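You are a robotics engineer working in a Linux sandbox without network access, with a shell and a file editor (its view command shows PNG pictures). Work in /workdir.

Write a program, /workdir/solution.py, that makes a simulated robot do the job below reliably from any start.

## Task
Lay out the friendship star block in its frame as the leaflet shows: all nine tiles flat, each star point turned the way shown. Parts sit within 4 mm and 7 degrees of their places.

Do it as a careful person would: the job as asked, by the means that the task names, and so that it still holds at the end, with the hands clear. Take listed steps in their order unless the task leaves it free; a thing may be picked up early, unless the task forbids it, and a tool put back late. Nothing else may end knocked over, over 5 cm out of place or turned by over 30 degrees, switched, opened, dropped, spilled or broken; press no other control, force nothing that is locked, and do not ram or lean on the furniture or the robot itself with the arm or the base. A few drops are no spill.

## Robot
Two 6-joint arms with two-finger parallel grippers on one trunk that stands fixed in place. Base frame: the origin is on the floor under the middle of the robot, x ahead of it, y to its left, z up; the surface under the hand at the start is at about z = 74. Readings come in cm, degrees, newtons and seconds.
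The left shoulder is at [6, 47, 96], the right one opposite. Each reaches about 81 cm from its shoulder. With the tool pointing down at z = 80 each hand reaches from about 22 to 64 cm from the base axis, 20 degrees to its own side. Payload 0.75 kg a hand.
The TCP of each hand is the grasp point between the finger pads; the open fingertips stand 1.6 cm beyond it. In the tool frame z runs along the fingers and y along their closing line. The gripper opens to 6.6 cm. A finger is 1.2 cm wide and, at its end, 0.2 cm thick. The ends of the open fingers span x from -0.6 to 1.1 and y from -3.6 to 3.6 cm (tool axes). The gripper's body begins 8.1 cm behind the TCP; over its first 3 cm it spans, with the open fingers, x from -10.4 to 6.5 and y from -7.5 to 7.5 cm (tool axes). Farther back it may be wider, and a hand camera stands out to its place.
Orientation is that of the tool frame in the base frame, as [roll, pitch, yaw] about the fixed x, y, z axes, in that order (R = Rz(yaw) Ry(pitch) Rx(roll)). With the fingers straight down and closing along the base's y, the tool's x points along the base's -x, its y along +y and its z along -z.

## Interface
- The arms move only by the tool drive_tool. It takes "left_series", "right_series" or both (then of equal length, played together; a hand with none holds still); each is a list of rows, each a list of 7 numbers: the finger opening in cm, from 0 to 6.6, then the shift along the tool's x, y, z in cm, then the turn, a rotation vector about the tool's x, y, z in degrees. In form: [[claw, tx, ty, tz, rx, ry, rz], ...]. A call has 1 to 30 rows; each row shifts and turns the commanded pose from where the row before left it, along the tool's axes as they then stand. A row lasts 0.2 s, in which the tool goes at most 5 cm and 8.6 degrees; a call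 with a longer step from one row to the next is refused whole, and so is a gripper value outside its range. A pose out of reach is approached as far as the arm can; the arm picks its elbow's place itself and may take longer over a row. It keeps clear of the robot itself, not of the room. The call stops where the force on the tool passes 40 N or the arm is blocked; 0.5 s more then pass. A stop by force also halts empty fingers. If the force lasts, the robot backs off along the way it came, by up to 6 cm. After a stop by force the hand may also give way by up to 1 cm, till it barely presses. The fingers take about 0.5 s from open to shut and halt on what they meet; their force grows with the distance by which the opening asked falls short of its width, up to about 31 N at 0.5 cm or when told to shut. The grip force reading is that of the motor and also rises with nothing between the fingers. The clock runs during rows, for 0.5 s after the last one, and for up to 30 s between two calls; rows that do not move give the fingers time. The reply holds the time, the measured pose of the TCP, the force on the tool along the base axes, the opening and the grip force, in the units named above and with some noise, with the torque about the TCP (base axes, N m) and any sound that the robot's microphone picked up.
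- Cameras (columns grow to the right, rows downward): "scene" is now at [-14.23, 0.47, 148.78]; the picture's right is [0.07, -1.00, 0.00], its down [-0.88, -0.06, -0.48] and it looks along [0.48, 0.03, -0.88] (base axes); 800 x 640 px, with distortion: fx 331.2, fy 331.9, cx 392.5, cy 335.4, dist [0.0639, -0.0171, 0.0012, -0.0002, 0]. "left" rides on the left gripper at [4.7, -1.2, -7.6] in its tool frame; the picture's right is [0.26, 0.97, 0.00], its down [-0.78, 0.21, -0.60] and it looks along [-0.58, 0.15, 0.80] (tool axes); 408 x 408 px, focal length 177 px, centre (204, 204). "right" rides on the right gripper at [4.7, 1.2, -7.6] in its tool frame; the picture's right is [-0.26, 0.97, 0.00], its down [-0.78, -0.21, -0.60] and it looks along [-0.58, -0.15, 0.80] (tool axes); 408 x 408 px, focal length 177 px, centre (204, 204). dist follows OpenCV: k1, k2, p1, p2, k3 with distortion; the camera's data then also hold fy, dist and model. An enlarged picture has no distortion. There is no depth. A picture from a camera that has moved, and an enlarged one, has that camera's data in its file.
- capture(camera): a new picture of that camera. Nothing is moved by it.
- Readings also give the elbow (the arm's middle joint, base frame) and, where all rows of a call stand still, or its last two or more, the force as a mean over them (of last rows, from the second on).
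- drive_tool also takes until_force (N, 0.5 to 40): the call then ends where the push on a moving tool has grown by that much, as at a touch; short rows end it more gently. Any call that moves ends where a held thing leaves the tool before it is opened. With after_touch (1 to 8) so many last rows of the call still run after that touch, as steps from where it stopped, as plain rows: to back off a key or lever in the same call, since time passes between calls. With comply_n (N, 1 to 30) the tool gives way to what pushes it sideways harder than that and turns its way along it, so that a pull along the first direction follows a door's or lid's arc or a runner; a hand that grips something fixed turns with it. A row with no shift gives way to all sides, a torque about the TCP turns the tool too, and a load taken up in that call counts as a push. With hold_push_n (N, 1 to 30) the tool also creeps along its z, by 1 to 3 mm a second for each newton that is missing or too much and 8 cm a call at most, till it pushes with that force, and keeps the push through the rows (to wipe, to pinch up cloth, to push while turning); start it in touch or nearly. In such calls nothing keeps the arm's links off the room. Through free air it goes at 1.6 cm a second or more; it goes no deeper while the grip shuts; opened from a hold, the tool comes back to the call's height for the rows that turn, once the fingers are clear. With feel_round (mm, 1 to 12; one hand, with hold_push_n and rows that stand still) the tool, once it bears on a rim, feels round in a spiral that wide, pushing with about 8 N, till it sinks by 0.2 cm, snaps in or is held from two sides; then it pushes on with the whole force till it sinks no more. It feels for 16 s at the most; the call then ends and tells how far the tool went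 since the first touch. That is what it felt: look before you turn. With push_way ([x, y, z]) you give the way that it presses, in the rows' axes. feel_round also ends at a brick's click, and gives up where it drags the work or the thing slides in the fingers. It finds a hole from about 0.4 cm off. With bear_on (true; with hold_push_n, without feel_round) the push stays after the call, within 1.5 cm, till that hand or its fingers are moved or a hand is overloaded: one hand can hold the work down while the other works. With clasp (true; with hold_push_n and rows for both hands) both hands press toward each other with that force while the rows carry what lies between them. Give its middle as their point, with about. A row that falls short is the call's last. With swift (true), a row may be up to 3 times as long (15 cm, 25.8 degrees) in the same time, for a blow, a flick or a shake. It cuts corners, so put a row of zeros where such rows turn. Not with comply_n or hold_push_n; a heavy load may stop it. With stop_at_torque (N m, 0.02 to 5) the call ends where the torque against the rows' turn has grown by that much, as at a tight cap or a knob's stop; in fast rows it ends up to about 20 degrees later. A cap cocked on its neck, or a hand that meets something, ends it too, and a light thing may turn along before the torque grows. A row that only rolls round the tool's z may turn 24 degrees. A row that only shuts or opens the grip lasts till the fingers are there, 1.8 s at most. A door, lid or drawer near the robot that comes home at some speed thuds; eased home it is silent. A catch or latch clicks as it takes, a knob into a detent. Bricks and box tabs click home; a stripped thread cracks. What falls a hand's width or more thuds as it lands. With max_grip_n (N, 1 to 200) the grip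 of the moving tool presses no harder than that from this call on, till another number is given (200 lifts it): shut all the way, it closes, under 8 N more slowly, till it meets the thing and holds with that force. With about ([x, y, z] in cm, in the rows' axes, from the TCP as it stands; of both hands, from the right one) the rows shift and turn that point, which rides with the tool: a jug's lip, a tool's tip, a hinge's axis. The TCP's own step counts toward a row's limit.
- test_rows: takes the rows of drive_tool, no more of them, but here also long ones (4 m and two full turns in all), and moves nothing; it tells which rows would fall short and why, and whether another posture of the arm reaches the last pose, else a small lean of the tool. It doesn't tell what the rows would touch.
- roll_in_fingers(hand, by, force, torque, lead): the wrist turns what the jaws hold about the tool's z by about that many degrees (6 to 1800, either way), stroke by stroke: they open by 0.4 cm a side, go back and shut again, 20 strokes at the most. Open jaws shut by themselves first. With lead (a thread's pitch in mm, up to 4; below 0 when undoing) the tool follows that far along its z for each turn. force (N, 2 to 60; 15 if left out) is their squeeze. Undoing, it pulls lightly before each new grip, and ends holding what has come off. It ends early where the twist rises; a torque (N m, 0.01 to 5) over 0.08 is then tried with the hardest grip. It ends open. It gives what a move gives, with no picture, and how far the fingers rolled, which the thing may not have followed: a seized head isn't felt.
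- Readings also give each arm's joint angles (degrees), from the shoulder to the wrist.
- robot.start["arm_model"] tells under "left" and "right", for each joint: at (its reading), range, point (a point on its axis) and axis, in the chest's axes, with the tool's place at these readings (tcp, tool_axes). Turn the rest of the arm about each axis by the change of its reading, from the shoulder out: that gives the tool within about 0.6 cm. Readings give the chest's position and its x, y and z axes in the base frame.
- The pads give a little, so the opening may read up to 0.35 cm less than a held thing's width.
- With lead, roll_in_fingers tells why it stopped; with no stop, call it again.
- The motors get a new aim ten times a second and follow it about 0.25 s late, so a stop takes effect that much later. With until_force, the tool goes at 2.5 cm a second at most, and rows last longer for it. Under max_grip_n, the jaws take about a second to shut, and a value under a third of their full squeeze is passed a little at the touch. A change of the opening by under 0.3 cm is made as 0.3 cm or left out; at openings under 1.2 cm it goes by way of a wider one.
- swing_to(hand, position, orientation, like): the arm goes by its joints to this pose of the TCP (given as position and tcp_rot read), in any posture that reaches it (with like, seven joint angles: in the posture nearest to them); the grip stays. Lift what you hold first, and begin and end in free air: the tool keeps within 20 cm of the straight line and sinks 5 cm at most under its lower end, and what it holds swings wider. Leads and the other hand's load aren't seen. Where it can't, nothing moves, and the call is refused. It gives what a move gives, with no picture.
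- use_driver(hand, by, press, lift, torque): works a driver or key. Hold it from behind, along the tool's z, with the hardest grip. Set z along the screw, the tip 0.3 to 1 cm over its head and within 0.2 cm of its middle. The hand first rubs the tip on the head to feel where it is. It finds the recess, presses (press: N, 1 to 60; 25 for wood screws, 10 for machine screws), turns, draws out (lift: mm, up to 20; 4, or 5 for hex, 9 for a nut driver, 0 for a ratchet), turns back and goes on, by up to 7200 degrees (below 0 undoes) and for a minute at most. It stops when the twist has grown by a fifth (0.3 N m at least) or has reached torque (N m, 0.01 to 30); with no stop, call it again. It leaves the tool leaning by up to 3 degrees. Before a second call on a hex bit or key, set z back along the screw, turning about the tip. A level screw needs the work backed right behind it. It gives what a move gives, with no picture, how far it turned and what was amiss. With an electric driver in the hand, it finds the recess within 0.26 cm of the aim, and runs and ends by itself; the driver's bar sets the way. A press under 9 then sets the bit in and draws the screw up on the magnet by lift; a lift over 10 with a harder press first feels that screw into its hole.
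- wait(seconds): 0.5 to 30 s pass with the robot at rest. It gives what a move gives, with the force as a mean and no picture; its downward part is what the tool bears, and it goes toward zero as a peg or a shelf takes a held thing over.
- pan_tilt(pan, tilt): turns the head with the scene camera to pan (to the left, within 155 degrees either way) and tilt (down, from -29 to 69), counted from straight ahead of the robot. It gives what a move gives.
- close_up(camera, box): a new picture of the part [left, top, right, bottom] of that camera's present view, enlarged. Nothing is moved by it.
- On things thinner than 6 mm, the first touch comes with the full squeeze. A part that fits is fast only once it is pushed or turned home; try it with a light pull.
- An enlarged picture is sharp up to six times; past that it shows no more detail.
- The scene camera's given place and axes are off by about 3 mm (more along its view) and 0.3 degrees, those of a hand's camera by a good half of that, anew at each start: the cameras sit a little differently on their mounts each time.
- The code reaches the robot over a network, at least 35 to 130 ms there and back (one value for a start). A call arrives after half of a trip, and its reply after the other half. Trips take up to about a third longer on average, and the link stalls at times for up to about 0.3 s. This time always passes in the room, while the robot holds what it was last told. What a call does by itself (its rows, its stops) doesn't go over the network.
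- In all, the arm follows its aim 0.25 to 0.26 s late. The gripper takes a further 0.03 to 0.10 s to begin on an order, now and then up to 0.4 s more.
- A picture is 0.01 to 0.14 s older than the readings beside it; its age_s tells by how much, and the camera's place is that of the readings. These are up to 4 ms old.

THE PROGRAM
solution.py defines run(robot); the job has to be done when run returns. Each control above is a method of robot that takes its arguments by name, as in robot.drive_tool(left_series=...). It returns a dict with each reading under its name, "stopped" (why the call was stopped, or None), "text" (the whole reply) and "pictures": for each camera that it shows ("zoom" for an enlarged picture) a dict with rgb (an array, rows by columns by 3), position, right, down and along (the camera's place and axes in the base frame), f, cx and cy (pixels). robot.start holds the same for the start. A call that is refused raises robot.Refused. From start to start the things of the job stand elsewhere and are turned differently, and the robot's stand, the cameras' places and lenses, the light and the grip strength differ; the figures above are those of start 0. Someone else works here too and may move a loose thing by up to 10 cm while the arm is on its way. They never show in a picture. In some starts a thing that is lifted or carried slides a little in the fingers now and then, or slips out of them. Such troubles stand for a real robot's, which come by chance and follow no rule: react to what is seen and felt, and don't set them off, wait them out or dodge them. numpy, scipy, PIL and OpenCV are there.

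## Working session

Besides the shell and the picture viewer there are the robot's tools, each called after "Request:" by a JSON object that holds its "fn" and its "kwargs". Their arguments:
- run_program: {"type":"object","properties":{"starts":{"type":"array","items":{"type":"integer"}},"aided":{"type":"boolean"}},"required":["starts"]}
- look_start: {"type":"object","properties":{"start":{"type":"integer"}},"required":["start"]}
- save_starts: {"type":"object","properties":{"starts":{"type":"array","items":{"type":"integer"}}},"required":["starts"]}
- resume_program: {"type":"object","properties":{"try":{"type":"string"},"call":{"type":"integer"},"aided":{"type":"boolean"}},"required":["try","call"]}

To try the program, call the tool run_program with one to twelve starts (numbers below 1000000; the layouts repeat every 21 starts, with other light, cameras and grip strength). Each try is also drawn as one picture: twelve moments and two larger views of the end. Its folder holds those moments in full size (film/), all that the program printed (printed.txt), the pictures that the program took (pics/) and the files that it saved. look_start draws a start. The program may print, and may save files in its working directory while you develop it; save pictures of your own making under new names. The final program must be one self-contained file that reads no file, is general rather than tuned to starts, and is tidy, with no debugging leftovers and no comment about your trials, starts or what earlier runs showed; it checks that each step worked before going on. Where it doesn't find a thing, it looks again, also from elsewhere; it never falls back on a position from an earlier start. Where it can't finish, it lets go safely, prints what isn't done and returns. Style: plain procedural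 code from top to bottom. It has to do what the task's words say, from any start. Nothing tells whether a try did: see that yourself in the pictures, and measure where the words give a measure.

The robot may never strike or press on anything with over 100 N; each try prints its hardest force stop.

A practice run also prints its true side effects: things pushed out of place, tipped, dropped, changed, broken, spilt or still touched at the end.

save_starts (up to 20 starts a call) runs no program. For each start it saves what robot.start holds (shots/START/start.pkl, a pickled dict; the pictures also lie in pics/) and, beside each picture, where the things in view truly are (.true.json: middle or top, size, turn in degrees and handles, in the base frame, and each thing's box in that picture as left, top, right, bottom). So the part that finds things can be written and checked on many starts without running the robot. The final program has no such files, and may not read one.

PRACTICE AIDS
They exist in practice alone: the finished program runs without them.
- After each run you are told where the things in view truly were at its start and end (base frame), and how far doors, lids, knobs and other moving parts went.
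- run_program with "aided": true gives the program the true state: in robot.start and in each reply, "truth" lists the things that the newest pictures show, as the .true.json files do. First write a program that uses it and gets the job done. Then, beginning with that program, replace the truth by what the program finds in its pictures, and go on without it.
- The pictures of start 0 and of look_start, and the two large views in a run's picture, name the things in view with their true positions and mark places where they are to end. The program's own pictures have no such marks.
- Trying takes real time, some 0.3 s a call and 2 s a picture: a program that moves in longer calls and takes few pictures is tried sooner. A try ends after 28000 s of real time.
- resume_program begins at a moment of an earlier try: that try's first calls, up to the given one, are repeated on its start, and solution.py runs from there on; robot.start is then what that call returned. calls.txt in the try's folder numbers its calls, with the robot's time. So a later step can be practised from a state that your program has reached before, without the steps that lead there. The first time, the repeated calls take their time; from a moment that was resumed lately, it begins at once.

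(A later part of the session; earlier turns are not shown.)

```bash
cd /workdir && cat build.sh && wc -l dev/p1_arm.py dev/x_head.py dev/p2_see.py dev/p3_job.py && cat dev/p1_arm.py dev/x_head.py
```

```text
cd /workdir && cat dev/p1_arm.py dev/x_head.py dev/p2_see.py dev/p3_job.py > solution.py && cp solution.py dev/lib.py && python -c "import solution" && python -m pyflakes solution.py 2>/dev/null | head
  247 dev/p1_arm.py
   36 dev/x_head.py
  251 dev/p2_see.py
  601 dev/p3_job.py
 1135 total
"""Lay out the friendship star block in its frame. Units are cm and degrees, in the robot's base frame."""
import cv2
import numpy as np
from scipy.linalg import block_diag
from scipy.ndimage import gaussian_filter1d, map_coordinates, maximum_filter1d

TABLE = 74.0                    # height of the table top
TILE, THICK = 5.08, 1.6         # side and thickness of a tile
FLOOR = 0.8                     # height of the frame's floor over the table
OUTER, INNER = 10.6, 7.78       # half the frame's outer and inner side
RIM = 1.6                       # height of the frame's rim over the table
CHAMFER = .27                   # width of the rim's bevels
ROUND = .25                     # radius of a tile's rounded edges
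TIP = 1.6                       # the fingertips stand this far beyond the TCP
OPEN = 6.6
JOINTS = [0, 1, 3, 4, 5, 6]     # the readings that belong to real joints
SAG = np.array([0, -1.2, -.5, 0, .05, -.1])         # a joint's command less its reading, from the arm's weight ...
DRAG = np.array([.28, .78, .5, .2, .15, .35])       # ... and from friction, along its motion
BIAS = np.array([.45, .6, .6, 2.5, 2.5, 2.5])       # how far a joint's reading may be from the truth
FADE = 8                        # the higher, the longer a learnt bias of the joints is kept
TRUST = dict(rim=.4, shaded=.15, lit=1, dark=1)     # the weight of an edge point, by kind of edge
PACKED = INNER - TILE / 2       # how far from the frame's middle a tile lies that touches the rim
REACH = 58                      # how far from its shoulder an arm works with the fingers straight down
CARRY = TABLE + 5.6             # height of a carried tile's top
DEPTH = .66                     # how far the fingertips go down the sides of a tile that is to be laid
FINGERS = np.array([[x, y, 0] for x in (-.7, .7) for y in (-3.7, -3, 3, 3.7)])      # where open fingers need room
# Grips as cost, lean of the tool, setback from the middle, skew and cant, each reaching farther than the last.
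STYLES = [(0, 0, 0, 0, 0), (.6, 10, 0, 0, 0), (1.2, 20, .5, 0, 0), (1.8, 30, .8, 0, 0), (2.4, 36, 1, 4, 0),
          (3, 42, 1.2, 8, 0), (4, 44, 1.3, 12, 4), (5, 46, 1.5, 13, 7)]
HEAD_ANGLES = [(0, 48), (-8, 44), (8, 52), (0, 40)]
LOOK_FROM = np.array([[0, 0, 0], [-2, 1.5, 2], [-2, -2, 4], [0, 0, 1.5]])           # shifts for a second look
STEPS, TROUBLES = 90, 12        # the program gives up after so many steps, or so many failed ones
UP = np.array([0, 0, 1.])
TRIALS = np.vstack([np.zeros(12), np.random.default_rng(0).normal(size=(5000, 12))])   # steps that a fit tries


class Trouble(Exception):
    """A step did not work: let go, look at the table again and plan anew."""


# ---------------------------------------------------------------- geometry

def turn(vector):
    return cv2.Rodrigues(np.radians(np.array(vector, float)))[0]


def turn_vector(R):
    return np.degrees(cv2.Rodrigues(R)[0].ravel())


def spin(yaw):
    return turn([0, 0, yaw])


def yaw_of(R):
    return np.degrees(np.arctan2(R[1, 0] - R[0, 1], R[0, 0] + R[1, 1]))


def wrap(angle, period=360):
    return (angle + period / 2) % period - period / 2


def norm(v):
    return np.linalg.norm(v, axis=-1)


def tilt_of(R):
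    return np.degrees(np.arccos(min(R[2, 2], 1)))


def at_height(p, z):
    return np.array([p[0], p[1], z])


def compose(a, b):
    """A pose is a position and a rotation matrix. This gives b, told in a's axes, in the base frame."""
    return a[0] + a[1] @ b[0], a[1] @ b[1]


def local(pose, points):
    return (points - pose[0]) @ pose[1]


def relative(a, b):
    return local(a, b[0]), a[1].T @ b[1]


def from_middle(pose, points):
    """How far points are from the middle of a square thing, along the farther of its two axes."""
    return abs(local(pose, points))[..., :2].max(-1)


# ---------------------------------------------------------------- the arms

def make_arm(start, hand):
    """The arm's model and state: q read joints, cmd commanded joints, bias true less read joints."""
    model = start['arm_model'][hand]
    chest, axes = np.array(start['chest position']), np.array(start['chest axes']).T
    joint_axes = np.array(model['axis'], float)[JOINTS] @ axes.T
    points = np.array(model['point'])[JOINTS] @ axes.T + chest
    arm = dict(hand=hand, side=1 if hand == 'left' else -1, at=np.array(model['at'])[JOINTS], points=points,
               axes=joint_axes / norm(joint_axes)[:, None], shoulder=points[0, :2], tcp=axes @ model['tcp'] + chest,
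               tool=turn(turn_vector(axes @ np.array(model['tool_axes']).T @ turn([90, 0, 0]))) @ turn([-90, 0, 0]),
               bias=np.zeros(6), cov=np.diag(BIAS) ** 2, cmd=None, trim=0, opening=OPEN, held=None)
    note(arm, start)
    arm.update(seen_at=arm['q'], calibrated=calibrate(arm, start['pictures'][hand]))
    return arm


def forward(arm, q):
    """Position, orientation and Jacobian (per degree) of the TCP."""
    R, t, axes, points = np.eye(3), np.zeros(3), [], []
    for axis, point, angle in zip(arm['axes'], arm['points'], q - arm['at']):
        axes.append(R @ axis)
        points.append(R @ point + t)
        R = R @ turn(axis * angle)
        t = points[-1] - R @ point
    p = R @ arm['tcp'] + t
    return p, R @ arm['tool'], np.vstack([np.radians(np.cross(axes, p - points)).T, np.transpose(axes)])


def inverse(arm, p, R, q):
    for _ in range(40):
        p0, R0, J = forward(arm, q)
        error = np.r_[p - p0, turn_vector(R @ R0.T)]
        step = np.linalg.solve(J.T @ J + 1e-4 * np.eye(6), J.T @ error)
        q = q + step / max(1, abs(step).max() / 15)
        if abs(step).max() < 1e-3:
            break
    return q


def note(arm, reply):
    """Take over the readings; the position is read more finely than the joints, so it refines them."""
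    q = np.array(reply[arm['hand'] + '_joint angles'])[JOINTS]
    p, _, J = forward(arm, q)
    J = J[:3]
    arm['q'] = q + np.linalg.solve(J.T @ J + .03 * np.eye(6), J.T @ (reply[arm['hand'] + '_position'] - p))
    arm['width'] = reply[arm['hand'] + '_grip_width']


def tool(arm):
    """Where the fingertips' middle truly is, and the tool's orientation."""
    p, R, _ = forward(arm, arm['q'] + arm['bias'])
    return p + TIP * R[:, 2], R


def bearing(arm, p):
    return np.degrees(np.arctan2(p[1] - arm['shoulder'][1], p[0] - arm['shoulder'][0]))


def reach(arm, p):
    return norm(np.asarray(p)[..., :2] - arm['shoulder'])


def down(yaw):
    """The tool pointing down; at yaw 0 it closes along y and its camera looks ahead."""
    return spin(yaw) @ np.diag([-1., 1, -1])


def joints_for(arm, tip, R):
    """Joint readings, elbow up and wrist unflipped, at which the fingertips are truly at this pose."""
    heading = bearing(arm, tip)
    roll = wrap(heading - yaw_of(R @ down(0)))
    seed = np.array([-arm['side'] * heading, 40, 50, 0, 70, -arm['side'] * roll])
    return inverse(arm, tip - TIP * R[:, 2], R, seed) - arm['bias']


def drive(robot, arm, commands, opening):
    """Send joint commands as rows. After a stop the command is unknown, so it is set anew above the place."""
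    rows, last = [], arm['cmd']
    p, R, _ = forward(arm, last)
    for command in commands:
        p1, R1, _ = forward(arm, command)
        parts = int(max(norm(p1 - p) / 4.5, norm(turn_vector(R.T @ R1)) / 8)) + 1
        for k in range(1, parts + 1):
            p1, R1, _ = forward(arm, last + (command - last) * k / parts)
            rows.append([float(v) for v in (opening, *R.T @ (p1 - p), *turn_vector(R.T @ R1))])
            p, R = p1, R1
        last = command
    arm['cmd'], arm['opening'] = last, opening
    for k in range(0, len(rows), 30):
        reply = robot.drive_tool(**{arm['hand'] + '_series': rows[k:k + 30]})
        note(arm, reply)
        if reply['stopped']:
            opening = opening if arm['held'] is not None else min(arm['width'] + 1, OPEN)
            lift = tool(arm)[1].T @ UP * 1.5
            rows = [[float(opening), 0, 0, 0, 0, 0, 0]] * 3 + [[float(opening), *lift.tolist(), 0, 0, 0]] * 4
            note(arm, robot.drive_tool(**{arm['hand'] + '_series': rows}))
            arm['cmd'] = arm['q'] + SAG
            swing(robot, arm, *tool(arm))
            raise Trouble('a move was stopped: %s' % reply['stopped'])


def swing(robot, arm, tip, R):
    """Go through free air by the joints; this also makes the commanded pose known."""
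    q = joints_for(arm, tip, R)
    p, R, _ = forward(arm, q)
    angles = np.degrees([np.arctan2(R[2, 1], R[2, 2]), -np.arcsin(R[2, 0]), np.arctan2(R[1, 0], R[0, 0])])
    note(arm, robot.swing_to(hand=arm['hand'], position=p.tolist(), orientation=angles.tolist(),
                             like=np.insert(q, 2, 0).tolist()))
    arm['cmd'] = q


def move(robot, arm, poses, step=4, opening=None):
    """Take the fingertips along straight lines through the poses, leading each joint by its sag and friction."""
    def load(tip):
        return np.array([1, .2 + reach(arm, tip) / 60, 1, 1, 1, 1])

    q, tip0, commands = arm['q'], tool(arm)[0], []
    lead = np.clip(((arm['cmd'] - q) / load(tip0) - SAG) / DRAG, -1, 1)
    for tip, R in poses:
        tip = tip + arm['trim'] * UP
        q0, q1 = q, joints_for(arm, tip, R)
        parts = int(max(norm(tip - tip0) / step, abs(q1[5] - q0[5] - q1[0] + q0[0]) / 7)) + 1
        for k in np.arange(1, parts + 1) / parts:
            guess = q0 + (q1 - q0) * k + arm['bias']
            Rk = forward(arm, guess)[1]
            qk = inverse(arm, tip0 + (tip - tip0) * k - TIP * Rk[:, 2], Rk, guess) - arm['bias']
            lead = np.clip(lead + (qk - q) / .15, -1, 1)
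            commands.append(qk + load(tip0 + (tip - tip0) * k) * (SAG + DRAG * lead))
            q = qk
        tip0 = tip
    q0 = arm['q']
    drive(robot, arm, commands, arm['opening'] if opening is None else opening)
    LOG.append(('move', arm['hand'], q0, q, lead, arm['cmd'], arm['q'], step))  # DEV


def sink(robot, arm, by):
    """Go a little farther down, with all joints led as they are."""
    arm['trim'] -= by
    drive(robot, arm, [arm['cmd'] - by * np.linalg.inv(forward(arm, arm['q'])[2])[:, 2]], arm['opening'])


def grip(robot, arm, opening):
    drive(robot, arm, [arm['cmd']] * 3, opening)


def park(robot, arm):
    """Put the hand beside the table, out of the scene camera's and the other arm's way."""
    tip, R = tool(arm)
    home = np.array([30, 55 * arm['side'], TABLE + 24])
    if arm['cmd'] is None:
        swing(robot, arm, home, down(0))
    elif norm(tip - home) > 5:
        inward = arm['shoulder'] + (tip[:2] - arm['shoulder']) * min(1, 52 / reach(arm, tip))
        move(robot, arm, [(at_height(inward, max(tip[2], TABLE + 12)), R), (home, down(0))], opening=OPEN)
import pickle, builtins, io  # DEV
LOG = []  # DEV
OUT = io.StringIO()  # DEV
np.set_printoptions(precision=2, suppress=True, linewidth=200)  # DEV
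def print(*a):  # DEV
    builtins.print(*a, file=OUT)  # DEV
    if str(a[0])[:3] in ('Tro', 'The', 'END', 'Not'): builtins.print(*a)  # DEV
def dev_survey(robot, job):  # DEV
    f = job['frame']  # DEV
    print('survey', job['shift'][:2], f[0][:2], '%.1f' % yaw_of(f[1]), len(job['tiles']), ' | '.join('%s %s %.2f %.2f y%.1f t%.1f%s' % (str(t['kind'])[:2], t['rest'][0], *local(f, t['pose'][0])[:2], wrap(yaw_of(f[1].T @ t['pose'][1]), 90), t['dbg'][2], ' s%.2f %.2f' % (t['dbg'][0], t['dbg'][1].min()) if t['dbg'][0] < .93 or t['dbg'][1].min() < .7 else '') for t in sorted(job['tiles'], key=lambda t: (-round(local(f, t['pose'][0])[0] / 5), local(f, t['pose'][0])[1])) if t['rest'] != 'table'))  # DEV
    open('log.txt', 'w').write(OUT.getvalue())  # DEV
def dev_end(robot, job):  # DEV
    print('END laid', job['laid'])  # DEV
    open('log.txt', 'w').write(OUT.getvalue())  # DEV
    for e in LOG:  # DEV
        for p in e:  # DEV
            if isinstance(p, dict) and 'rgb' in p and p['rgb'].ndim == 3: p['rgb'] = cv2.imencode('.jpg', p['rgb'], [1, 97, cv2.IMWRITE_JPEG_SAMPLING_FACTOR, cv2.IMWRITE_JPEG_SAMPLING_FACTOR_444])[1]  # DEV
    pickle.dump(LOG, open('log.pkl', 'wb'))  # DEV
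DROPS = False  # DEV
DONE = set()  # DEV
def dev_drop(robot, job, arm, slot, slots):  # DEV
    key = tuple(slot['index'])  # DEV
    if not DROPS or key in DONE: return  # DEV
    DONE.add(key)  # DEV
    rng = np.random.default_rng(int(abs(job['frame'][0][0]) * 1000))  # DEV
    near = [t for t in job['untouched'] if reach(arm, t['pose'][0]) < 54 and (t['rest'] == 'floor' or key[0] == 0)]  # DEV
    if not near: return  # DEV
    p = near[rng.integers(len(near))]['pose'][0] + np.r_[rng.uniform(-3.5, 3.5, 2), 0]  # DEV
    R = compose(tool(arm), arm['held'])[1]  # DEV
    carry(robot, arm, [(at_height(p, CARRY + 1), spin(rng.uniform(-25, 25)) @ R)])  # DEV
    grip(robot, arm, OPEN)  # DEV
    tr = robot.capture(camera='scene').get('truth')  # DEV
    tr = tr['things'] if isinstance(tr, dict) else tr  # DEV
    t = min([t for t in tr if 'tile' in t['name']], key=lambda t: norm(np.array(t['centre']) - at_height(p, 79)))  # DEV
    print('DROP', key, p, t['centre'], t['yaw'] % 90, t['tilt'], 'shift', job['shift'])  # DEV
    raise Trouble('test drop')  # DEV
```

```bash
cd /workdir && cat dev/p2_see.py
```

```text
# ---------------------------------------------------------------- pictures

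def make_view(picture):
    """A picture with its camera, which has six unknowns, and with maps that fall at the edges of things."""
    red, green, blue = cv2.split(cv2.GaussianBlur(picture['rgb'].astype(np.float32), (0, 0), .7) + 10)
    left, _, right = np.linalg.svd(np.array([picture['right'], picture['down'], picture['along']]).T)
    c, R = np.array(picture['position'], float), left @ right
    return dict(f=picture['f'], middle=np.array([picture['cx'], picture['cy']]) - .5, seen=np.ones_like(red),
                camera=lambda x: (c + R @ x[:3], R), cov=np.diag([.1, .1, 1.2, 1, 1, 1]) ** 2,
                rgb=picture['rgb'],  # DEV
                level=green, green=np.log(green / red), wood=[red / np.sqrt(green * blue)], dark=[-blue], rim=[-blue],
                lit=[green + np.maximum(green - red, 0) / 2], shaded=[green, -.7 * green, green - red])


def project(view, camera, points):
    d = (points - camera[0]) @ camera[1]
    return view['middle'] + view['f'] * d[..., :2] / np.maximum(d[..., 2:], 1e-3)


def sample(image, pixels, outside='nearest'):
    return map_coordinates(image, [pixels[..., 1], pixels[..., 0]], order=1, mode=outside)


def moved(pose, x):
    return pose[0] + x[:3], turn(x[3:6]) @ pose[1]


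def square(half, z):
    """The four sides of a level square, anticlockwise, as pairs of end points; half and z may differ by side."""
    return np.array([np.array([[h, -.85 * h, height], [h, .85 * h, height]]) @ spin(90 * k).T
                     for k, (h, height) in enumerate(np.broadcast(half, z * np.ones(4)))])


def top_edges(eye):
    """The middle of the rounded border of a tile's top; a tile's origin is the middle of its top."""
    return square(TILE / 2 - .3 * ROUND, -.3 * ROUND)


def tile_edges(eye):
    """A tile's edges from near by: round its top, and along the foot of the sides that show."""
    slant = np.arctan2(TILE / 2 - np.array([eye[0], eye[1], -eye[0], -eye[1]]), eye[2])
    top = np.where(slant > 0, slant, .6)
    foot = square(TILE / 2 - ROUND * (1 - np.cos(slant)), ROUND * (1 + np.sin(slant)) - THICK)
    return np.vstack([square(TILE / 2 - ROUND * (1 - np.cos(top)), ROUND * (np.sin(top) - 1)), foot[slant < -.16]])


def rim_edges(eye):
    """The outer, then the inner outline of the frame's chamfered rim; the frame's origin is on the table."""
    across = np.array([[eye[0]], [eye[1]], [-eye[0]], [-eye[1]]])
    outer = np.array([[OUTER, 0], [OUTER, RIM - CHAMFER], [OUTER - CHAMFER, RIM]])
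    inner = np.array([[INNER, FLOOR], [INNER, RIM - CHAMFER], [INNER + CHAMFER, RIM]])
    outer = outer[np.argmax((outer[:, 0] - across) / (eye[2] - outer[:, 1]), 1)]
    inner = inner[np.argmin((inner[:, 0] - across) / (eye[2] - inner[:, 1]), 1)]
    return np.vstack([square(*outer.T), square(*inner.T)[:, ::-1]])


def finger_edges(width, back):
    """The outline of the two fingers in the tool frame, from their tips to so far back."""
    tips, slopes = np.array([[.82, .19, 1.45], [.075, -.124, 1.45]]), np.array([[.154, .639, -1], [-.359, .096, -1]])
    outer, inner = np.stack([tips + .3 * slopes, tips + back * slopes], 1) + [0, width / 2, 0]
    return np.array([outer[::-1], inner, outer * [1, -1, 1], inner[::-1] * [1, -1, 1]])


def find_squares(view, feature, middle, extent, half, yaws, count=1):
    """The best matching level squares that stand out in a map, as (score, pose), by their four edges."""
    cell = .12 if half < 5 else .3
    xs, ys = (np.arange(-e - 1.5 * half, e + 1.5 * half, cell) for e in extent)
    grid = np.stack(np.broadcast_arrays(xs[:, None], ys, 0), -1) + middle
    pixels = project(view, view['camera'](np.zeros(6)), grid)
    gx, gy = np.gradient(cv2.GaussianBlur(np.log(sample(view[feature][0], pixels)), (0, 0), 1.2))
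    seen = cv2.erode(sample(view['seen'], pixels, 'constant'), np.ones((3, 3)))
    size = int(1.5 * half / cell)
    kx, ky = np.mgrid[-size:size + 1, -size:size + 1] * cell
    best, best_yaw = np.zeros_like(gx), np.zeros_like(gx)
    for yaw in yaws:
        score = 0
        for k in range(4):
            nx, ny = (float(v) for v in spin(yaw + 90 * k)[:2, 0])
            edge = np.tanh(np.maximum(-gx * nx - gy * ny - abs(gx * ny - gy * nx), 0) / .02)
            line = np.maximum(1 - abs(kx * nx + ky * ny - half) / cell, 0) * (abs(kx * ny - ky * nx) < .85 * half)
            score += cv2.filter2D(edge * seen + .3 * (1 - seen), -1, line / line.sum() / 4)
        best_yaw[score > best] = yaw
        best = np.maximum(best, score)
    best *= (abs(xs[:, None]) <= extent[0]) & (abs(ys) <= extent[1])
    found = []
    while len(found) < count and best.max() > .25:
        i = np.unravel_index(best.argmax(), best.shape)
        found.append((best[i], (grid[i], spin(best_yaw[i]))))
        best[norm(grid - grid[i]) < 1.3 * half] = 0
    return found


def scan_edges(view, feature, edges, eye, x, radius):
    """How steeply a map falls across a model's edges, within a radius of where they are expected.

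    Returns the offsets in pixels, the fall and the visibility by edge point and offset, how x shifts the points,
    and the number of edges."""
    camera = eye(x)
    starts, ends = edges(camera[0]).transpose(1, 0, 2)
    count = int(np.clip(3 * norm(ends - starts).max(), 18, 50))
    points = np.linspace(starts, ends, count, axis=1).reshape(-1, 3)
    pixels = project(view, camera, points)
    along = project(view, camera, points + .001 * np.repeat(ends - starts, count, 0)) - pixels
    along /= norm(along)[:, None] + 1e-12
    across = along[:, ::-1] * [-1, 1]
    offsets = np.arange(-radius - 1, radius + 1.1, .5)
    scan = pixels[:, None] + offsets[:, None] * across[:, None]
    profiles = np.mean([[sample(m, scan + k * along[:, None]) for m in view[feature]] for k in (-1.5, 0, 1.5)], 0)
    seen = sample(view['seen'], scan, 'constant') > .99
    level = sample(view['level'], scan)[:, abs(offsets) < 4].mean(1, keepdims=True)
    fall = np.max(-np.gradient(profiles, .5, axis=2), 0) * seen / level
    if feature == 'rim':
        inside, outside = (sample(view['wood'][0], scan + k * across[:, None]) for k in (-4, 3))
        fall *= np.clip(np.log(inside / outside) / .1 - .3, 0, 1)
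    J = np.array([((project(view, eye(x + d), points) - pixels) * across).sum(1) for d in 1e-3 * np.eye(12)]).T * 1e3
    view['dbg'] = 0, 0, pixels  # DEV
    return offsets, fall, seen, J * seen.any(1)[:, None], len(starts)


def fit(view, feature, edges, pose, spread, slide=np.zeros(3)):
    """Fit a thing's pose (within its spread and along a slide) and the camera's six unknowns to a picture's edges.

    Returns the pose, the camera's unknowns, their covariance and the share of each edge that was matched."""
    def eye(x):
        (c, Rc), (p, R) = view['camera'](x[6:]), moved(pose, x)
        return R.T @ (c - p), R.T @ Rc

    cov = block_diag(np.diag(spread) ** 2, view['cov'])
    cov[:3, :3] += np.outer(slide, slide)
    prior, root = np.linalg.inv(cov), np.linalg.cholesky(cov)
    x = np.zeros(12)
    for scale, radius, blur in (1.3, 45, 5), (.4, 20, 2), (.13, 8, 1):
        offsets, fall, _, J, _ = scan_edges(view, feature, edges, eye, x, radius)
        response = gaussian_filter1d(maximum_filter1d(np.tanh(np.maximum(fall, 0) / .05), 2 * blur + 1), blur)
        steps = scale * TRIALS @ root.T
        columns = np.clip((steps @ J.T - offsets[0]) * 2 + .5, 0, len(offsets) - 1).astype(int)
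        score = response[np.arange(len(J)), columns].mean(1) - .002 * ((x + steps) @ prior * (x + steps)).sum(1)
        x = x + steps[score.argmax()]
    for radius in 5, 3, 2, 2:
        offsets, fall, seen, J, sides = scan_edges(view, feature, edges, eye, x, radius)
        peak = (fall[:, 1:-1] >= np.maximum(fall[:, :-2], fall[:, 2:])) & seen[:, :-2] & seen[:, 2:]
        i = np.argmax(fall[:, 1:-1] * peak * np.exp(-(offsets[1:-1] / radius) ** 2), 1) + 1
        a, b, c = (fall[np.arange(len(i)), i + k] for k in (-1, 0, 1))
        hits = offsets[i] + .25 * np.clip((a - c) / np.minimum(a - 2 * b + c, -1e-9), -2, 2)
        good = peak[np.arange(len(i)), i - 1] & (b > .012)
        x0 = x
        for _ in range(5):
            miss = J @ (x - x0) - hits
            weight = TRUST[feature] * good * np.tanh(b / .04) / (1 + (miss / (.4 * radius)) ** 2) ** 2
            information = prior + J.T @ (J * weight[:, None])
            x = x - np.linalg.solve(information, J.T @ (weight * miss) + prior @ x)
    matched = (good & (abs(miss) < 1)).reshape(sides, -1).sum(1)
    shares = matched / np.maximum(seen[:, len(offsets) // 2].reshape(sides, -1).sum(1), len(J) / sides / 3)
    view['matched'] = matched  # DEV
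    view['miss'] = [np.median(m[g]) if g.any() else np.nan for m, g in zip(miss.reshape(sides, -1), good.reshape(sides, -1))]  # DEV
    return moved(pose, x), x[6:], np.linalg.inv(information)[6:, 6:], shares


def green_sides(view, pose):
    """Which of the four triangles of a tile's top, one at each side, are green."""
    patch = np.array([[x, x * y, 0] for x in np.linspace(1, 2, 7) for y in np.linspace(-.55, .55, 9)])
    points = np.array([patch @ spin(90 * k).T for k in range(4)]) @ pose[1].T + pose[0]
    return np.median(sample(view['green'], project(view, view['camera'](np.zeros(6)), points)), 1) > .2


def name_tile(view, pose):
    """A tile's kind and pose; a star point's pose is turned so that its green corner lies at +x, +y."""
    green = green_sides(view, pose)
    for k in range(4):
        if np.roll(green, -k).tolist() == [True, True, False, False]:
            return dict(kind='point', pose=(pose[0], pose[1] @ spin(90 * k)))
    return dict(kind={0: 'corner', 4: 'centre'}.get(green.sum()), pose=pose)


def zoom(robot, job, points):
    """An enlarged view of the scene camera that holds the points; its place is shifted to agree with the hands."""
    scene = job['scene']
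    pixels = project(scene, scene['camera'](np.zeros(6)), np.array(points, float))
    size = np.array(scene['seen'].shape[::-1])
    half = size * min(max(np.ptp(pixels, axis=0) / size), 1) / 2
    middle = np.clip((pixels.max(0) + pixels.min(0)) / 2, half, size - half)
    box = np.r_[middle - half, middle + half].round().astype(int).tolist()
    picture = robot.close_up(camera='scene', box=box)['pictures']['zoom']
    LOG.append(('zoom', picture))  # DEV
    return make_view(dict(picture, position=picture['position'] + job['shift']))


def star_twist(view):
    """+1 if the points of the leaflet's star lean anticlockwise, -1 if clockwise, None if no star is seen."""
    mask = cv2.morphologyEx((view['green'] > .15).astype(np.uint8), cv2.MORPH_CLOSE, np.ones((3, 3)))
    count, labels, stats, _ = cv2.connectedComponentsWithStats(mask)
    scores = {1: 0, -1: 0}
    for label in np.flatnonzero(stats[1:, cv2.CC_STAT_AREA] > 300) + 1:
        points = np.argwhere(labels == label)
        points = points - points.mean(0)
        x, y = .553 * np.linalg.solve(np.linalg.cholesky(np.cov(points.T)), points.T)
        area = len(points) * .553 ** 2 / np.sqrt(np.linalg.det(np.cov(points.T)))
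        for twist in scores:
            for angle in np.radians(np.arange(0, 90, 2)):
                z = (x + 1j * twist * y) * np.exp(1j * angle)
                z = np.abs(z) * np.exp(1j * wrap(np.angle(z), np.pi / 2))
                both = area * np.mean((z.imag < .5) & (z.imag > z.real - 1))
                scores[twist] = max(scores[twist], both / (area + 3 - both))
    twist = max(scores, key=scores.get)
    print('star', scores)  # DEV
    return twist if scores[twist] > max(.75, scores[-twist] + .04) else None


def hide(view, camera, points):
    """Mark the part of a picture that a convex body covers."""
    hull = cv2.convexHull(project(view, camera, points.reshape(-1, 3)).round().astype(np.int32))
    cv2.fillConvexPoly(view['seen'], hull, 0)
    cv2.polylines(view['seen'], [hull], True, 0, 7)


def hide_tile(view, camera, pose, half):
    corners = np.array([[x, y, z] for x in (-half, half) for y in (-half, half) for z in (0, -THICK)])
    hide(view, camera, corners @ pose[1].T + pose[0])


def calibrate(arm, picture):
    """Find from the fingers' outline how the hand camera truly sits on its mount. Tells whether that worked."""
    view = make_view(picture)
    (c, Rc), (p, R, _) = view['camera'](np.zeros(6)), forward(arm, arm['q'])
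    arm['mount'] = R.T @ (c - p), R.T @ Rc
    view['camera'] = lambda x: arm['mount']
    pose, _, _, shares = fit(view, 'dark', lambda eye: finger_edges(arm['width'], 3), (np.zeros(3), np.eye(3)),
                             [.25, .2, .35, .2, .2, .2])
    if shares.min() > .6:
        arm['mount'] = arm['mount'][0] - pose[0], arm['mount'][1]
    print('calibrated', arm['hand'], arm['mount'][0], shares, np.array(view['miss']), arm['width'])  # DEV
    return shares.min() > .6


def hand_view(arm, picture):
    """A hand camera's picture without the fingers; the camera's unknowns are changes of the joints' bias."""
    def camera(x):
        p, R, _ = forward(arm, arm['q'] + arm['bias'] + x)
        return p + R @ arm['mount'][0], R @ arm['mount'][1]

    if not arm['calibrated'] and arm['opening'] == OPEN:
        arm['calibrated'] = calibrate(arm, picture)
    cov = arm['cov'] + np.diag([.1, .1, .1, .15, .15, .15] + .004 * abs(arm['q'] - arm['seen_at'])) ** 2
    fading = cov @ np.linalg.inv(cov + FADE * np.diag(BIAS) ** 2)
    arm.update(bias=arm['bias'] - fading @ arm['bias'], cov=cov - fading @ cov, seen_at=arm['q'])
    view = dict(make_view(picture), camera=camera, cov=arm['cov'])
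    for finger in finger_edges(arm['width'], 6.5).reshape(2, 4, 3):
        hide(view, arm['mount'], np.vstack([finger, finger + [0, 0, .3]]))
    return view
```

```bash
cd /workdir && sed -n 1,420p dev/p3_job.py
```

```text
# ---------------------------------------------------------------- finding things

def aim_head(robot, attempt):
    pan, tilt = HEAD_ANGLES[attempt % len(HEAD_ANGLES)]
    robot.pan_tilt(pan=pan, tilt=tilt)
    return make_view(robot.capture(camera='scene')['pictures']['scene'])


def read_leaflet(robot, job):
    for attempt in range(len(HEAD_ANGLES)):
        job['scene'] = aim_head(robot, attempt)
        twist = star_twist(zoom(robot, job, [[72, 32, TABLE], [72, -42, TABLE], [90, 0, TABLE + 24]]))
        if twist:
            return twist
    raise Trouble('the star on the leaflet is not seen')


def find_frame(view, middle, extent, yaws):
    """The frame's pose in a scene view, or None. Its known size also corrects the view's camera."""
    for _, (p, R) in find_squares(view, 'wood', at_height(middle, TABLE + 1), extent, OUTER, yaws):
        pose, x, _, shares = fit(view, 'rim', lambda eye: rim_edges(eye)[:4], (at_height(p, TABLE), R),
                                 [.4, .4, .01, .01, .01, 1.5])
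        if shares.mean() > .5:
            camera = view['camera'](x)
            view['camera'] = lambda x: camera
            return pose


def sighted(tile, z):
    """Where a tile's top is on the scene camera's line of sight, if it lies at this height."""
    ray = tile['pose'][0] - tile['eye']
    return tile['eye'] + ray * (z - tile['eye'][2]) / ray[2]


def find_tiles(view, frame, middle, extent, least):
    """The tiles in a scene view: kind, pose, and whether each rests on the table, on the frame's floor or askew."""
    tiles, camera = [], view['camera'](np.zeros(6))
    for score, pose in find_squares(view, 'lit', middle, extent, TILE / 2 - .1, range(-45, 45, 5), 11):
        if score < least:
            break
        (p, R), _, _, shares = fit(view, 'lit', top_edges, pose, [.25, .25, .01, 7, 7, 3], .02 * (pose[0] - camera[0]))
        if shares.mean() < .6:
            continue
        light = np.median(sample(view['lit'][0], project(view, camera, square(1.5, 0) @ R.T + p)))
        tile = dict(name_tile(view, (p, R)), rest='askew', eye=camera[0], score=score, light=light)
        on_table, on_floor = sighted(tile, TABLE + THICK), sighted(tile, TABLE + FLOOR + THICK)
        level = spin(yaw_of(tile['pose'][1]))
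        if tilt_of(R) < 8 and from_middle(frame, on_table) > OUTER + 2:
            tile.update(rest='table', pose=(on_table, level))
        elif tilt_of(R) < 3.3 and from_middle(frame, on_floor) < PACKED + .25:
            tile.update(rest='floor', pose=(on_floor, level))
        tile['dbg'] = score, shares, tilt_of(R), turn_vector(R @ spin(-yaw_of(R))), p[2]  # DEV
        tiles.append(tile)
    return tiles


def complete(tiles):
    """Whether these are the nine tiles of the block, with none lying on another."""
    kinds = [t['kind'] for t in tiles]
    return ([kinds.count(k) for k in ('centre', 'point', 'corner')] == [1, 4, 4]
            and all(norm((t['pose'][0] - u['pose'][0])[:2]) > 4.4 for t in tiles for u in tiles if u is not t))


def same(tile, other):
    p, R = other['pose']
    return norm(sighted(tile, p[2]) - p) < 1.3 and abs(wrap(yaw_of(R.T @ tile['pose'][1]), 90)) < 12


def settle(job, tile):
    """Slide a tile along its line of sight till it rests on what lies under it."""
    underside = np.mgrid[-2:3, -2:3, -1:0].reshape(3, -1).T * [1.1, 1.1, THICK] @ tile['pose'][1].T
    for z in TABLE + THICK + np.arange(0, 3, .05):
        points = underside + sighted(tile, z)
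        if (points[:, 2] > ground(job, points, tile, -.3) - .05).all():
            break
    if tile['rest'] == 'askew' or z > tile['pose'][0][2] + .5:
        tile.update(rest='askew', pose=(sighted(tile, z), tile['pose'][1]))


def survey(robot, job):
    """Find the frame and the tiles with the scene camera, from other head angles too if any is missing.

    Where the tile last carried has come to lie on others and hides them, those are taken as they lay before."""
    for attempt in range(len(HEAD_ANGLES)):
        if attempt:
            job['scene'] = aim_head(robot, attempt)
        wide = zoom(robot, job, [[x, y, TABLE] for x in (22, 80) for y in (-60, 60)])
        rough = find_frame(wide, (50, 0), (24, 36), job['yaw'] + np.arange(-45, 45, 3))
        if rough is None:
            continue
        near = zoom(robot, job, square(17, 0).reshape(-1, 3) + rough[0])
        frame = find_frame(near, rough[0], (1, 1), [yaw_of(rough[1])])
        if frame is None:
            continue
        tiles = find_tiles(wide, frame, np.array([50, 0, TABLE + THICK]), (28, 58), .7)
        inside = find_tiles(near, frame, frame[0] + (FLOOR + THICK) * UP, (13, 13), .55)
        light = max([t['light'] for t in tiles + inside], default=0)
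        inside = [t for t in inside if t['light'] > .72 * light and from_middle(frame, t['pose'][0]) < OUTER + 2]
        outside = [t for t in tiles if from_middle(frame, t['pose'][0]) > OUTER
                   and all(norm(sighted(u, t['pose'][0][2]) - t['pose'][0]) > 3 for u in inside)]
        tiles = sorted(inside + outside, key=lambda t: -t['score'])
        job.update(frame=frame, yaw=yaw_of(frame[1]), tiles=tiles[:9])
        unsettled = [t for t in job['tiles'] if t['rest'] == 'askew']
        dev_survey(robot, job)  # DEV
        if not complete(job['tiles']):
            unsettled = [t for t in tiles if not any(same(t, u) for u in job['untouched'])][:1]
            if not (attempt and job['untouched'] and unsettled):
                continue
            job['tiles'] = job['untouched'] + unsettled
        for tile in unsettled:
            settle(job, tile)
            print('settled', tile['kind'], tile['rest'], tile['pose'][0], turn_vector(tile['pose'][1] @ spin(-yaw_of(tile['pose'][1]))), '%.1f' % wrap(yaw_of(tile['pose'][1]), 90), 'score %.2f' % tile['score'])  # DEV
        return
    raise Trouble('the frame and nine tiles are not all seen')


def look(robot, arm):
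    picture = robot.capture(camera=arm['hand'])['pictures'][arm['hand']]
    LOG.append(('look', dict(arm), picture))  # DEV
    return hand_view(arm, picture)


def see(arm, view, thing, ways=min):
    """Correct a thing's pose, and the arm's bias with it, from a hand camera's view. Tells whether it was there.

    The frame has to show edges that run both ways, or with ways=max at least one way."""
    LOG.append(('see', dict(thing)))  # DEV
    if thing['kind'] == 'frame':
        for tile in thing['tiles']:
            hide_tile(view, view['camera'](np.zeros(6)), tile['pose'], 2.9)
        pose, x, cov, shares = fit(view, 'rim', rim_edges, thing['pose'], [.8, .8, .01, .01, .01, 1.2])
        there = ways(shares[0::2].max(), shares[1::2].max()) > .65
    else:
        spread = [.9, .9, .5, 3, 3, 2] if thing['rest'] == 'askew' else [.9, .9, .01, .01, .01, 1.5]
        pose, x, cov, shares = fit(view, 'shaded', tile_edges, thing['pose'], spread)
        there = shares[:4].mean() > .65 and np.sort(shares[:4])[1] > .55
    print('   see', thing['kind'], there, shares, pose[0] - thing['pose'][0], '%.1f' % yaw_of(pose[1] @ thing['pose'][1].T), 'bias', arm['bias'] + x)  # DEV
    if there:
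        thing['pose'], arm['bias'], arm['cov'] = pose, arm['bias'] + x, cov
    return there


def see_held(arm, view):
    """Correct the pose of the tile in the fingers, where it may have slid, and mask it in the view."""
    camera = arm['mount'][0] - TIP * UP, arm['mount'][1]
    pose, _, _, shares = fit(dict(view, camera=lambda x: camera), 'shaded', tile_edges, arm['held'],
                             [.3, .05, .2, .3, 1, .3])
    print('   held', shares, pose[0], pose[0] - arm['held'][0], turn_vector(pose[1] @ arm['held'][1].T), arm['width'])  # DEV
    there = np.sort(shares)[-3:].mean() > .75
    if there:
        arm['held'] = pose
    hide_tile(view, camera, arm['held'], 2.55)
    return there


def frame_of(job):
    return dict(kind='frame', pose=job['frame'], tiles=job['tiles'])


# ---------------------------------------------------------------- choosing grips and places

def ground(job, points, without=None, margin=.3):
    """The height of whatever lies under each point."""
    away = from_middle(job['frame'], points)
    z = TABLE + np.select([away < INNER - margin, away < OUTER + margin], [FLOOR, RIM])
    for tile in job['tiles']:
        if tile is not without:
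            p, R = tile['pose']
            top = p[2] - (points - p)[:, :2] @ R[:2, 2] / R[2, 2]
            z = np.where(from_middle(tile['pose'], np.c_[points[:, :2], top]) < TILE / 2 + margin, np.maximum(z, top), z)
    return z


def reachable(arm, pose):
    q = joints_for(arm, *pose)
    p, R, _ = forward(arm, q + arm['bias'])
    return norm(p + TIP * R[:, 2] - pose[0]) < .05 and q[1] < 69 and q[4] > 16 and abs(q[5]) < 165


def grips(arm, job, thing, handles, depth, styles):
    """Possible grips as (cost, pose of the fingertips on the thing), the best first.

    A handle is a pose on the thing's top across whose y the fingers can close."""
    found = []
    for handle in handles:
        place = compose(thing['pose'], handle)
        under = ground(job, FINGERS @ place[1].T + place[0], thing)
        room = ((FINGERS @ place[1].T + place[0])[:, 2] - under).min() - .1
        off = wrap(bearing(arm, place[0]) - yaw_of(place[1]))
        for cost, lean, back, skew, cant in styles:
            deep = min(room, 1.25 if lean else depth)
            if deep < .35 or lean and abs(off) > 60 or back and thing['kind'] != 'frame' and handle[0].any():
                continue
            R = spin(np.clip(off, -skew, skew)) @ turn([cant * np.sign(off), 0, 0]) @ turn([0, -lean, 0]) @ down(0)
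            rise = np.sin(np.radians(lean)) + 3.4 * np.sin(np.radians(cant))
            pose = compose(handle, (np.array([.25 - back, 0, rise - deep]), R))
            if reachable(arm, compose(thing['pose'], pose)):
                found.append((cost + abs(off) / 200 + 10 * max(depth - room, 0) + .3 * (room < 1) + norm(handle[0][:2]) / 4, pose))
                break
    return sorted(found, key=lambda grip: grip[0])


def tile_handles():
    return [(spin(90 * k) @ [x, 0, 0], spin(90 * k)) for k in range(4) for x in (0, -1.2, 1.2)]


def rim_handles():
    return [(spin(90 * k) @ [x, (OUTER + INNER) / 2, RIM], spin(90 * k + flip))
            for k in range(4) for x in (-6, -3, 0, 3, 6) for flip in (0, 180)]


def gap_to_frames(frames, points):
    """The distance of each point from the nearest of these frames."""
    return np.min([norm(np.maximum(abs(local(f, points))[..., :2] - OUTER, 0)) for f in frames], 0)


def free_spot(job, tile, arms, frames):
    """The nearest roomy place on the table that these arms reach from straight above, or None."""
    spots = np.mgrid[27:62, -56:57, 0:1].reshape(3, -1).T + (TABLE + THICK) * UP
    room = gap_to_frames(frames, spots) - 4.6
    for other in job['tiles']:
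        if other is not tile:
            room = np.minimum(room, norm((spots - other['pose'][0])[:, :2]) - 7.8)
    for arm in arms:
        room = np.where((reach(arm, spots) < REACH - 1.5) & (reach(arm, spots) > 28), room, -1)
    cost = np.where(room > 0, norm(spots - tile['pose'][0]) - 8 * np.minimum(room, 2.5), np.inf)
    return spots[cost.argmin()] if room.max() > 0 else None


def workable(arm, frame, slack):
    """Whether the arm reaches all places in the frame, and the place where tiles change hands is clear of it."""
    corners = (PACKED * np.array([[1, 1, 0], [1, -1, 0], [-1, 1, 0], [-1, -1, 0]])) @ frame[1].T + frame[0]
    handover = np.array([28, -4 * arm['side'], TABLE])
    return (reach(arm, corners).max() < REACH - 1.5 + slack and gap_to_frames([frame], handover) > 6.5 - slack
            and frame[0][0] > 36 - 2 * slack)


def frame_path(job, arm):
    """Poses along a short way for the frame to a workable place, and the tiles that are in this way."""
    p, R = job['frame']
    yaw = yaw_of(R)
    best = np.inf, None, None
    for x in range(36, 56):
        for y in range(8, 28):
            goal = np.array([x, y * arm['side'], TABLE])
            if workable(arm, (goal, spin(np.clip(yaw, -15, 15))), 0):
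                path = [(p + (goal - p) * k, spin(yaw + (np.clip(yaw, -15, 15) - yaw) * k)) for k in np.linspace(0, 1, 7)]
                blocking = [t for t in job['tiles'] if t['rest'] == 'table' and gap_to_frames(path[1:], t['pose'][0]) < 4]
                cost = norm(goal - p) + 2 * len(blocking)
                if cost < best[0]:
                    best = cost, path, blocking
    return best[1:]


# ---------------------------------------------------------------- handling

def raised(pose, by):
    return pose[0] + by * UP, pose[1]


def lower(robot, arm, pose, sideways, upright):
    """Come down to a pose, with halts that show how the arm sags there; after a miss, come down anew."""
    aim = pose[0]
    for attempt in range(4):
        trim = arm['trim']
        move(robot, arm, [(aim + 1.8 * UP, pose[1])], 1.5 if attempt else .8)
        if not attempt:
            trim = arm['trim'] = trim - .7 * np.clip(tool(arm)[0][2] - aim[2] - 1.8, -.4, .4)
        move(robot, arm, [(aim + .15 * UP, pose[1])], .8)
        miss = tool(arm)[0] - pose[0]
        print('   lower', attempt, miss, 'trim %.2f' % arm['trim'])  # DEV
        for _ in range(3):
            if upright / 2 < miss[2] < .7 and norm(miss[:2]) < sideways + .1:
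                sink(robot, arm, .8 * miss[2])
                miss = tool(arm)[0] - pose[0]
                print('      sank', miss)  # DEV
        if norm(miss[:2]) < sideways + attempt / 15 and abs(miss[2]) < upright + attempt / 20:
            return
        if attempt and miss[2] > .7:
            break
        aim = aim - np.clip(.4 * miss, -.3, .3) * [1, 1, 0]
        arm['trim'] = trim - .6 * np.clip(miss[2], -.3, .3)
    arm['trim'] = 0
    raise Trouble('the hand does not come down where it should')


def doubt(job, thing):
    """The hand camera misses a thing: start anew, unless the scene camera has now shown it twice at this place."""
    if norm(thing['pose'][0] - job['missed']) > .7:
        job['missed'] = thing['pose'][0]
        raise Trouble('the %s is not where it was seen' % thing['kind'])


def approach(robot, job, arm, thing, hold, height, opening):
    """Bring the fingertips over a pose on a thing and look at the thing, from other places too if it isn't seen."""
    seen, before = False, thing['pose'][0]
    for shift in LOOK_FROM:
        p, R = raised(compose(thing['pose'], hold), height)
        move(robot, arm, [(p + (0 if seen else spin(bearing(arm, p)) @ shift), R)], opening=opening)
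        seen = see(arm, look(robot, arm), thing) or seen
        (p, R), (tip, now) = compose(thing['pose'], hold), tool(arm)
        if seen and norm((p - tip)[:2]) < 1.2 and norm(turn_vector(now.T @ R)) < 3:
            break
    if not seen:
        doubt(job, thing)
    job['shift'] = job['shift'] + np.clip(.5 * (thing['pose'][0] - before), -.6, .6) * [1, 1, 0]
    return p, R


def take(robot, job, arm, thing, hold, width, upright):
    """Come down on a thing and shut the fingers."""
    pose = approach(robot, job, arm, thing, hold, 4.5, OPEN)
    move(robot, arm, [raised(pose, 3.2)], 1)
    lower(robot, arm, pose, .4, upright)
    grip(robot, arm, 0)
    print('   grip', arm['width'], tool(arm)[0] - pose[0])  # DEV
    if abs(arm['width'] - width) > .35:
        raise Trouble('the fingers missed the %s' % thing['kind'])


def pick(robot, job, arm, tile, hold, upright):
    """Take a tile and lift it; it squares itself up between the fingers."""
    job['untouched'] = [t for t in job['tiles'] if t is not tile]
    take(robot, job, arm, tile, hold, TILE - .1, upright)
    p, R = relative(tool(arm), tile['pose'])
    across = R[:, abs(R[1]).argmax()]
    arm['taken_at'] = tile['pose'][0]
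    arm['held'] = p * [1, 0, 1], turn(np.degrees(np.cross(across, [0, np.sign(across[1]), 0]))) @ R
    carry(robot, arm, [(at_height(tile['pose'][0], CARRY), compose(tool(arm), arm['held'])[1])], 1.5)


def holding(arm, pose):
    """The pose of the fingertips that gives the held tile this pose."""
    return compose(pose, relative(arm['held'], (np.zeros(3), np.eye(3))))


def carry(robot, arm, poses, step=3):
    move(robot, arm, [holding(arm, pose) for pose in poses], step)
    if abs(arm['width'] - TILE) > .45:
        raise Trouble('the tile has left the fingers')


def release(robot, arm, opening):
    grip(robot, arm, opening)
    arm['held'] = None
    tip, R = tool(arm)
    move(robot, arm, [(at_height(tip, max(tip[2], CARRY) + 1), R)], 1.5)


def set_down(robot, arm, spot):
    """Put the held tile flat on a spot, turned no more than the arm needs."""
    tip, R = tool(arm)
    now = compose((tip, R), arm['held'])
    yaw = yaw_of(now[1]) + bearing(arm, spot) - bearing(arm, tip)
    for extra in sorted(range(-180, 180, 15), key=abs):
        pose = spot, spin(yaw + extra)
        if reachable(arm, holding(arm, pose)) and reachable(arm, holding(arm, raised(pose, 3))):
            break
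    else:
        raise Trouble('the free spot is out of reach')
    carry(robot, arm, [(at_height(now[0], CARRY), now[1]), (at_height(spot, CARRY), pose[1])])
    carry(robot, arm, [raised(pose, -.1)], .8)
    release(robot, arm, OPEN)


def shift_tile(robot, job, tile, frames, spot=None):
    """Move a tile with the nearer arm to a spot, or else to any free one clear of these frames."""
    for arm in sorted(job['arms'], key=lambda a: reach(a, tile['pose'][0]) - 8 * (a is job['arm'] and spot is None and reach(a, tile['pose'][0]) < REACH)):
        options = grips(arm, job, tile, tile_handles(), 1, STYLES)
        goal = free_spot(job, tile, [arm], frames) if spot is None else spot
        if options and goal is not None:
            print('shift', arm['hand'], tile['kind'], tile['pose'][0], 'to', goal, 'cost %.1f' % options[0][0])  # DEV
            pick(robot, job, arm, tile, options[0][1], .25)
            return set_down(robot, arm, goal)
    raise Trouble('a %s tile cannot be gripped' % tile['kind'])


def pull_frame(robot, job, arm, path):
    """Pinch the frame's rim and slide it along the path."""
    frame = frame_of(job)
    for _, hold in grips(arm, job, frame, rim_handles(), .68, STYLES[:-3]):
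        if all(reachable(arm, compose(pose, hold)) for pose in path):
            break
    else:
        raise Trouble("the frame's rim cannot be gripped")
    print('pull', job['frame'][0], path[-1][0], hold[0])  # DEV
    stood, job['untouched'] = job['frame'][0] - job['shift'], []
    take(robot, job, arm, frame, hold, OUTER - INNER, .18)
    if job['home'] is None:
        job['home'] = stood
    move(robot, arm, [compose(path[-1], relative(frame['pose'], tool(arm)))], .7)
    release(robot, arm, arm['width'] + 1.5)


def push(robot, job, arm, start, way, opening, upright):
    """Lower the fingertips, side by side, at a point, and move them along a way; both are in the frame's axes."""
    frame = frame_of(job)
    outward = spin(bearing(arm, frame['pose'][0] + frame['pose'][1] @ start) - job['yaw'])
    for lean in range(0, 30, 4):
        R = turn(outward @ [0, -lean, 0]) @ down(np.degrees(np.arctan2(way[1], way[0])))
        tip = start + UP * np.sin(np.radians(lean)) * (1 + opening / 3)
        if all(reachable(arm, compose(frame['pose'], (p, R))) for p in (tip, tip + way)):
            break
    else:
        raise Trouble('the place to push at is out of reach')
    lower(robot, arm, approach(robot, job, arm, frame, (tip, R), 6, opening), .5, upright)
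    move(robot, arm, [compose(frame['pose'], (tip + way, R))], .4)
    print('   pushed', local(frame['pose'], tool(arm)[0]) - tip - way)  # DEV
    tip = local(frame['pose'], tool(arm)[0]) - .8 * way / norm(way)
    move(robot, arm, [compose(frame['pose'], (tip + up * UP, R)) for up in (.3, 6)], 1)


def push_frame_back(robot, job, arm):
    """Push the frame at the middle of one side toward where it stood."""
    way = local(job['frame'], job['home'] + job['shift'])
    axis = 1 if abs(way[1]) > 2 else 0
    ahead = np.eye(3)[axis] * np.sign(way[axis])
    job['untouched'] = []
```

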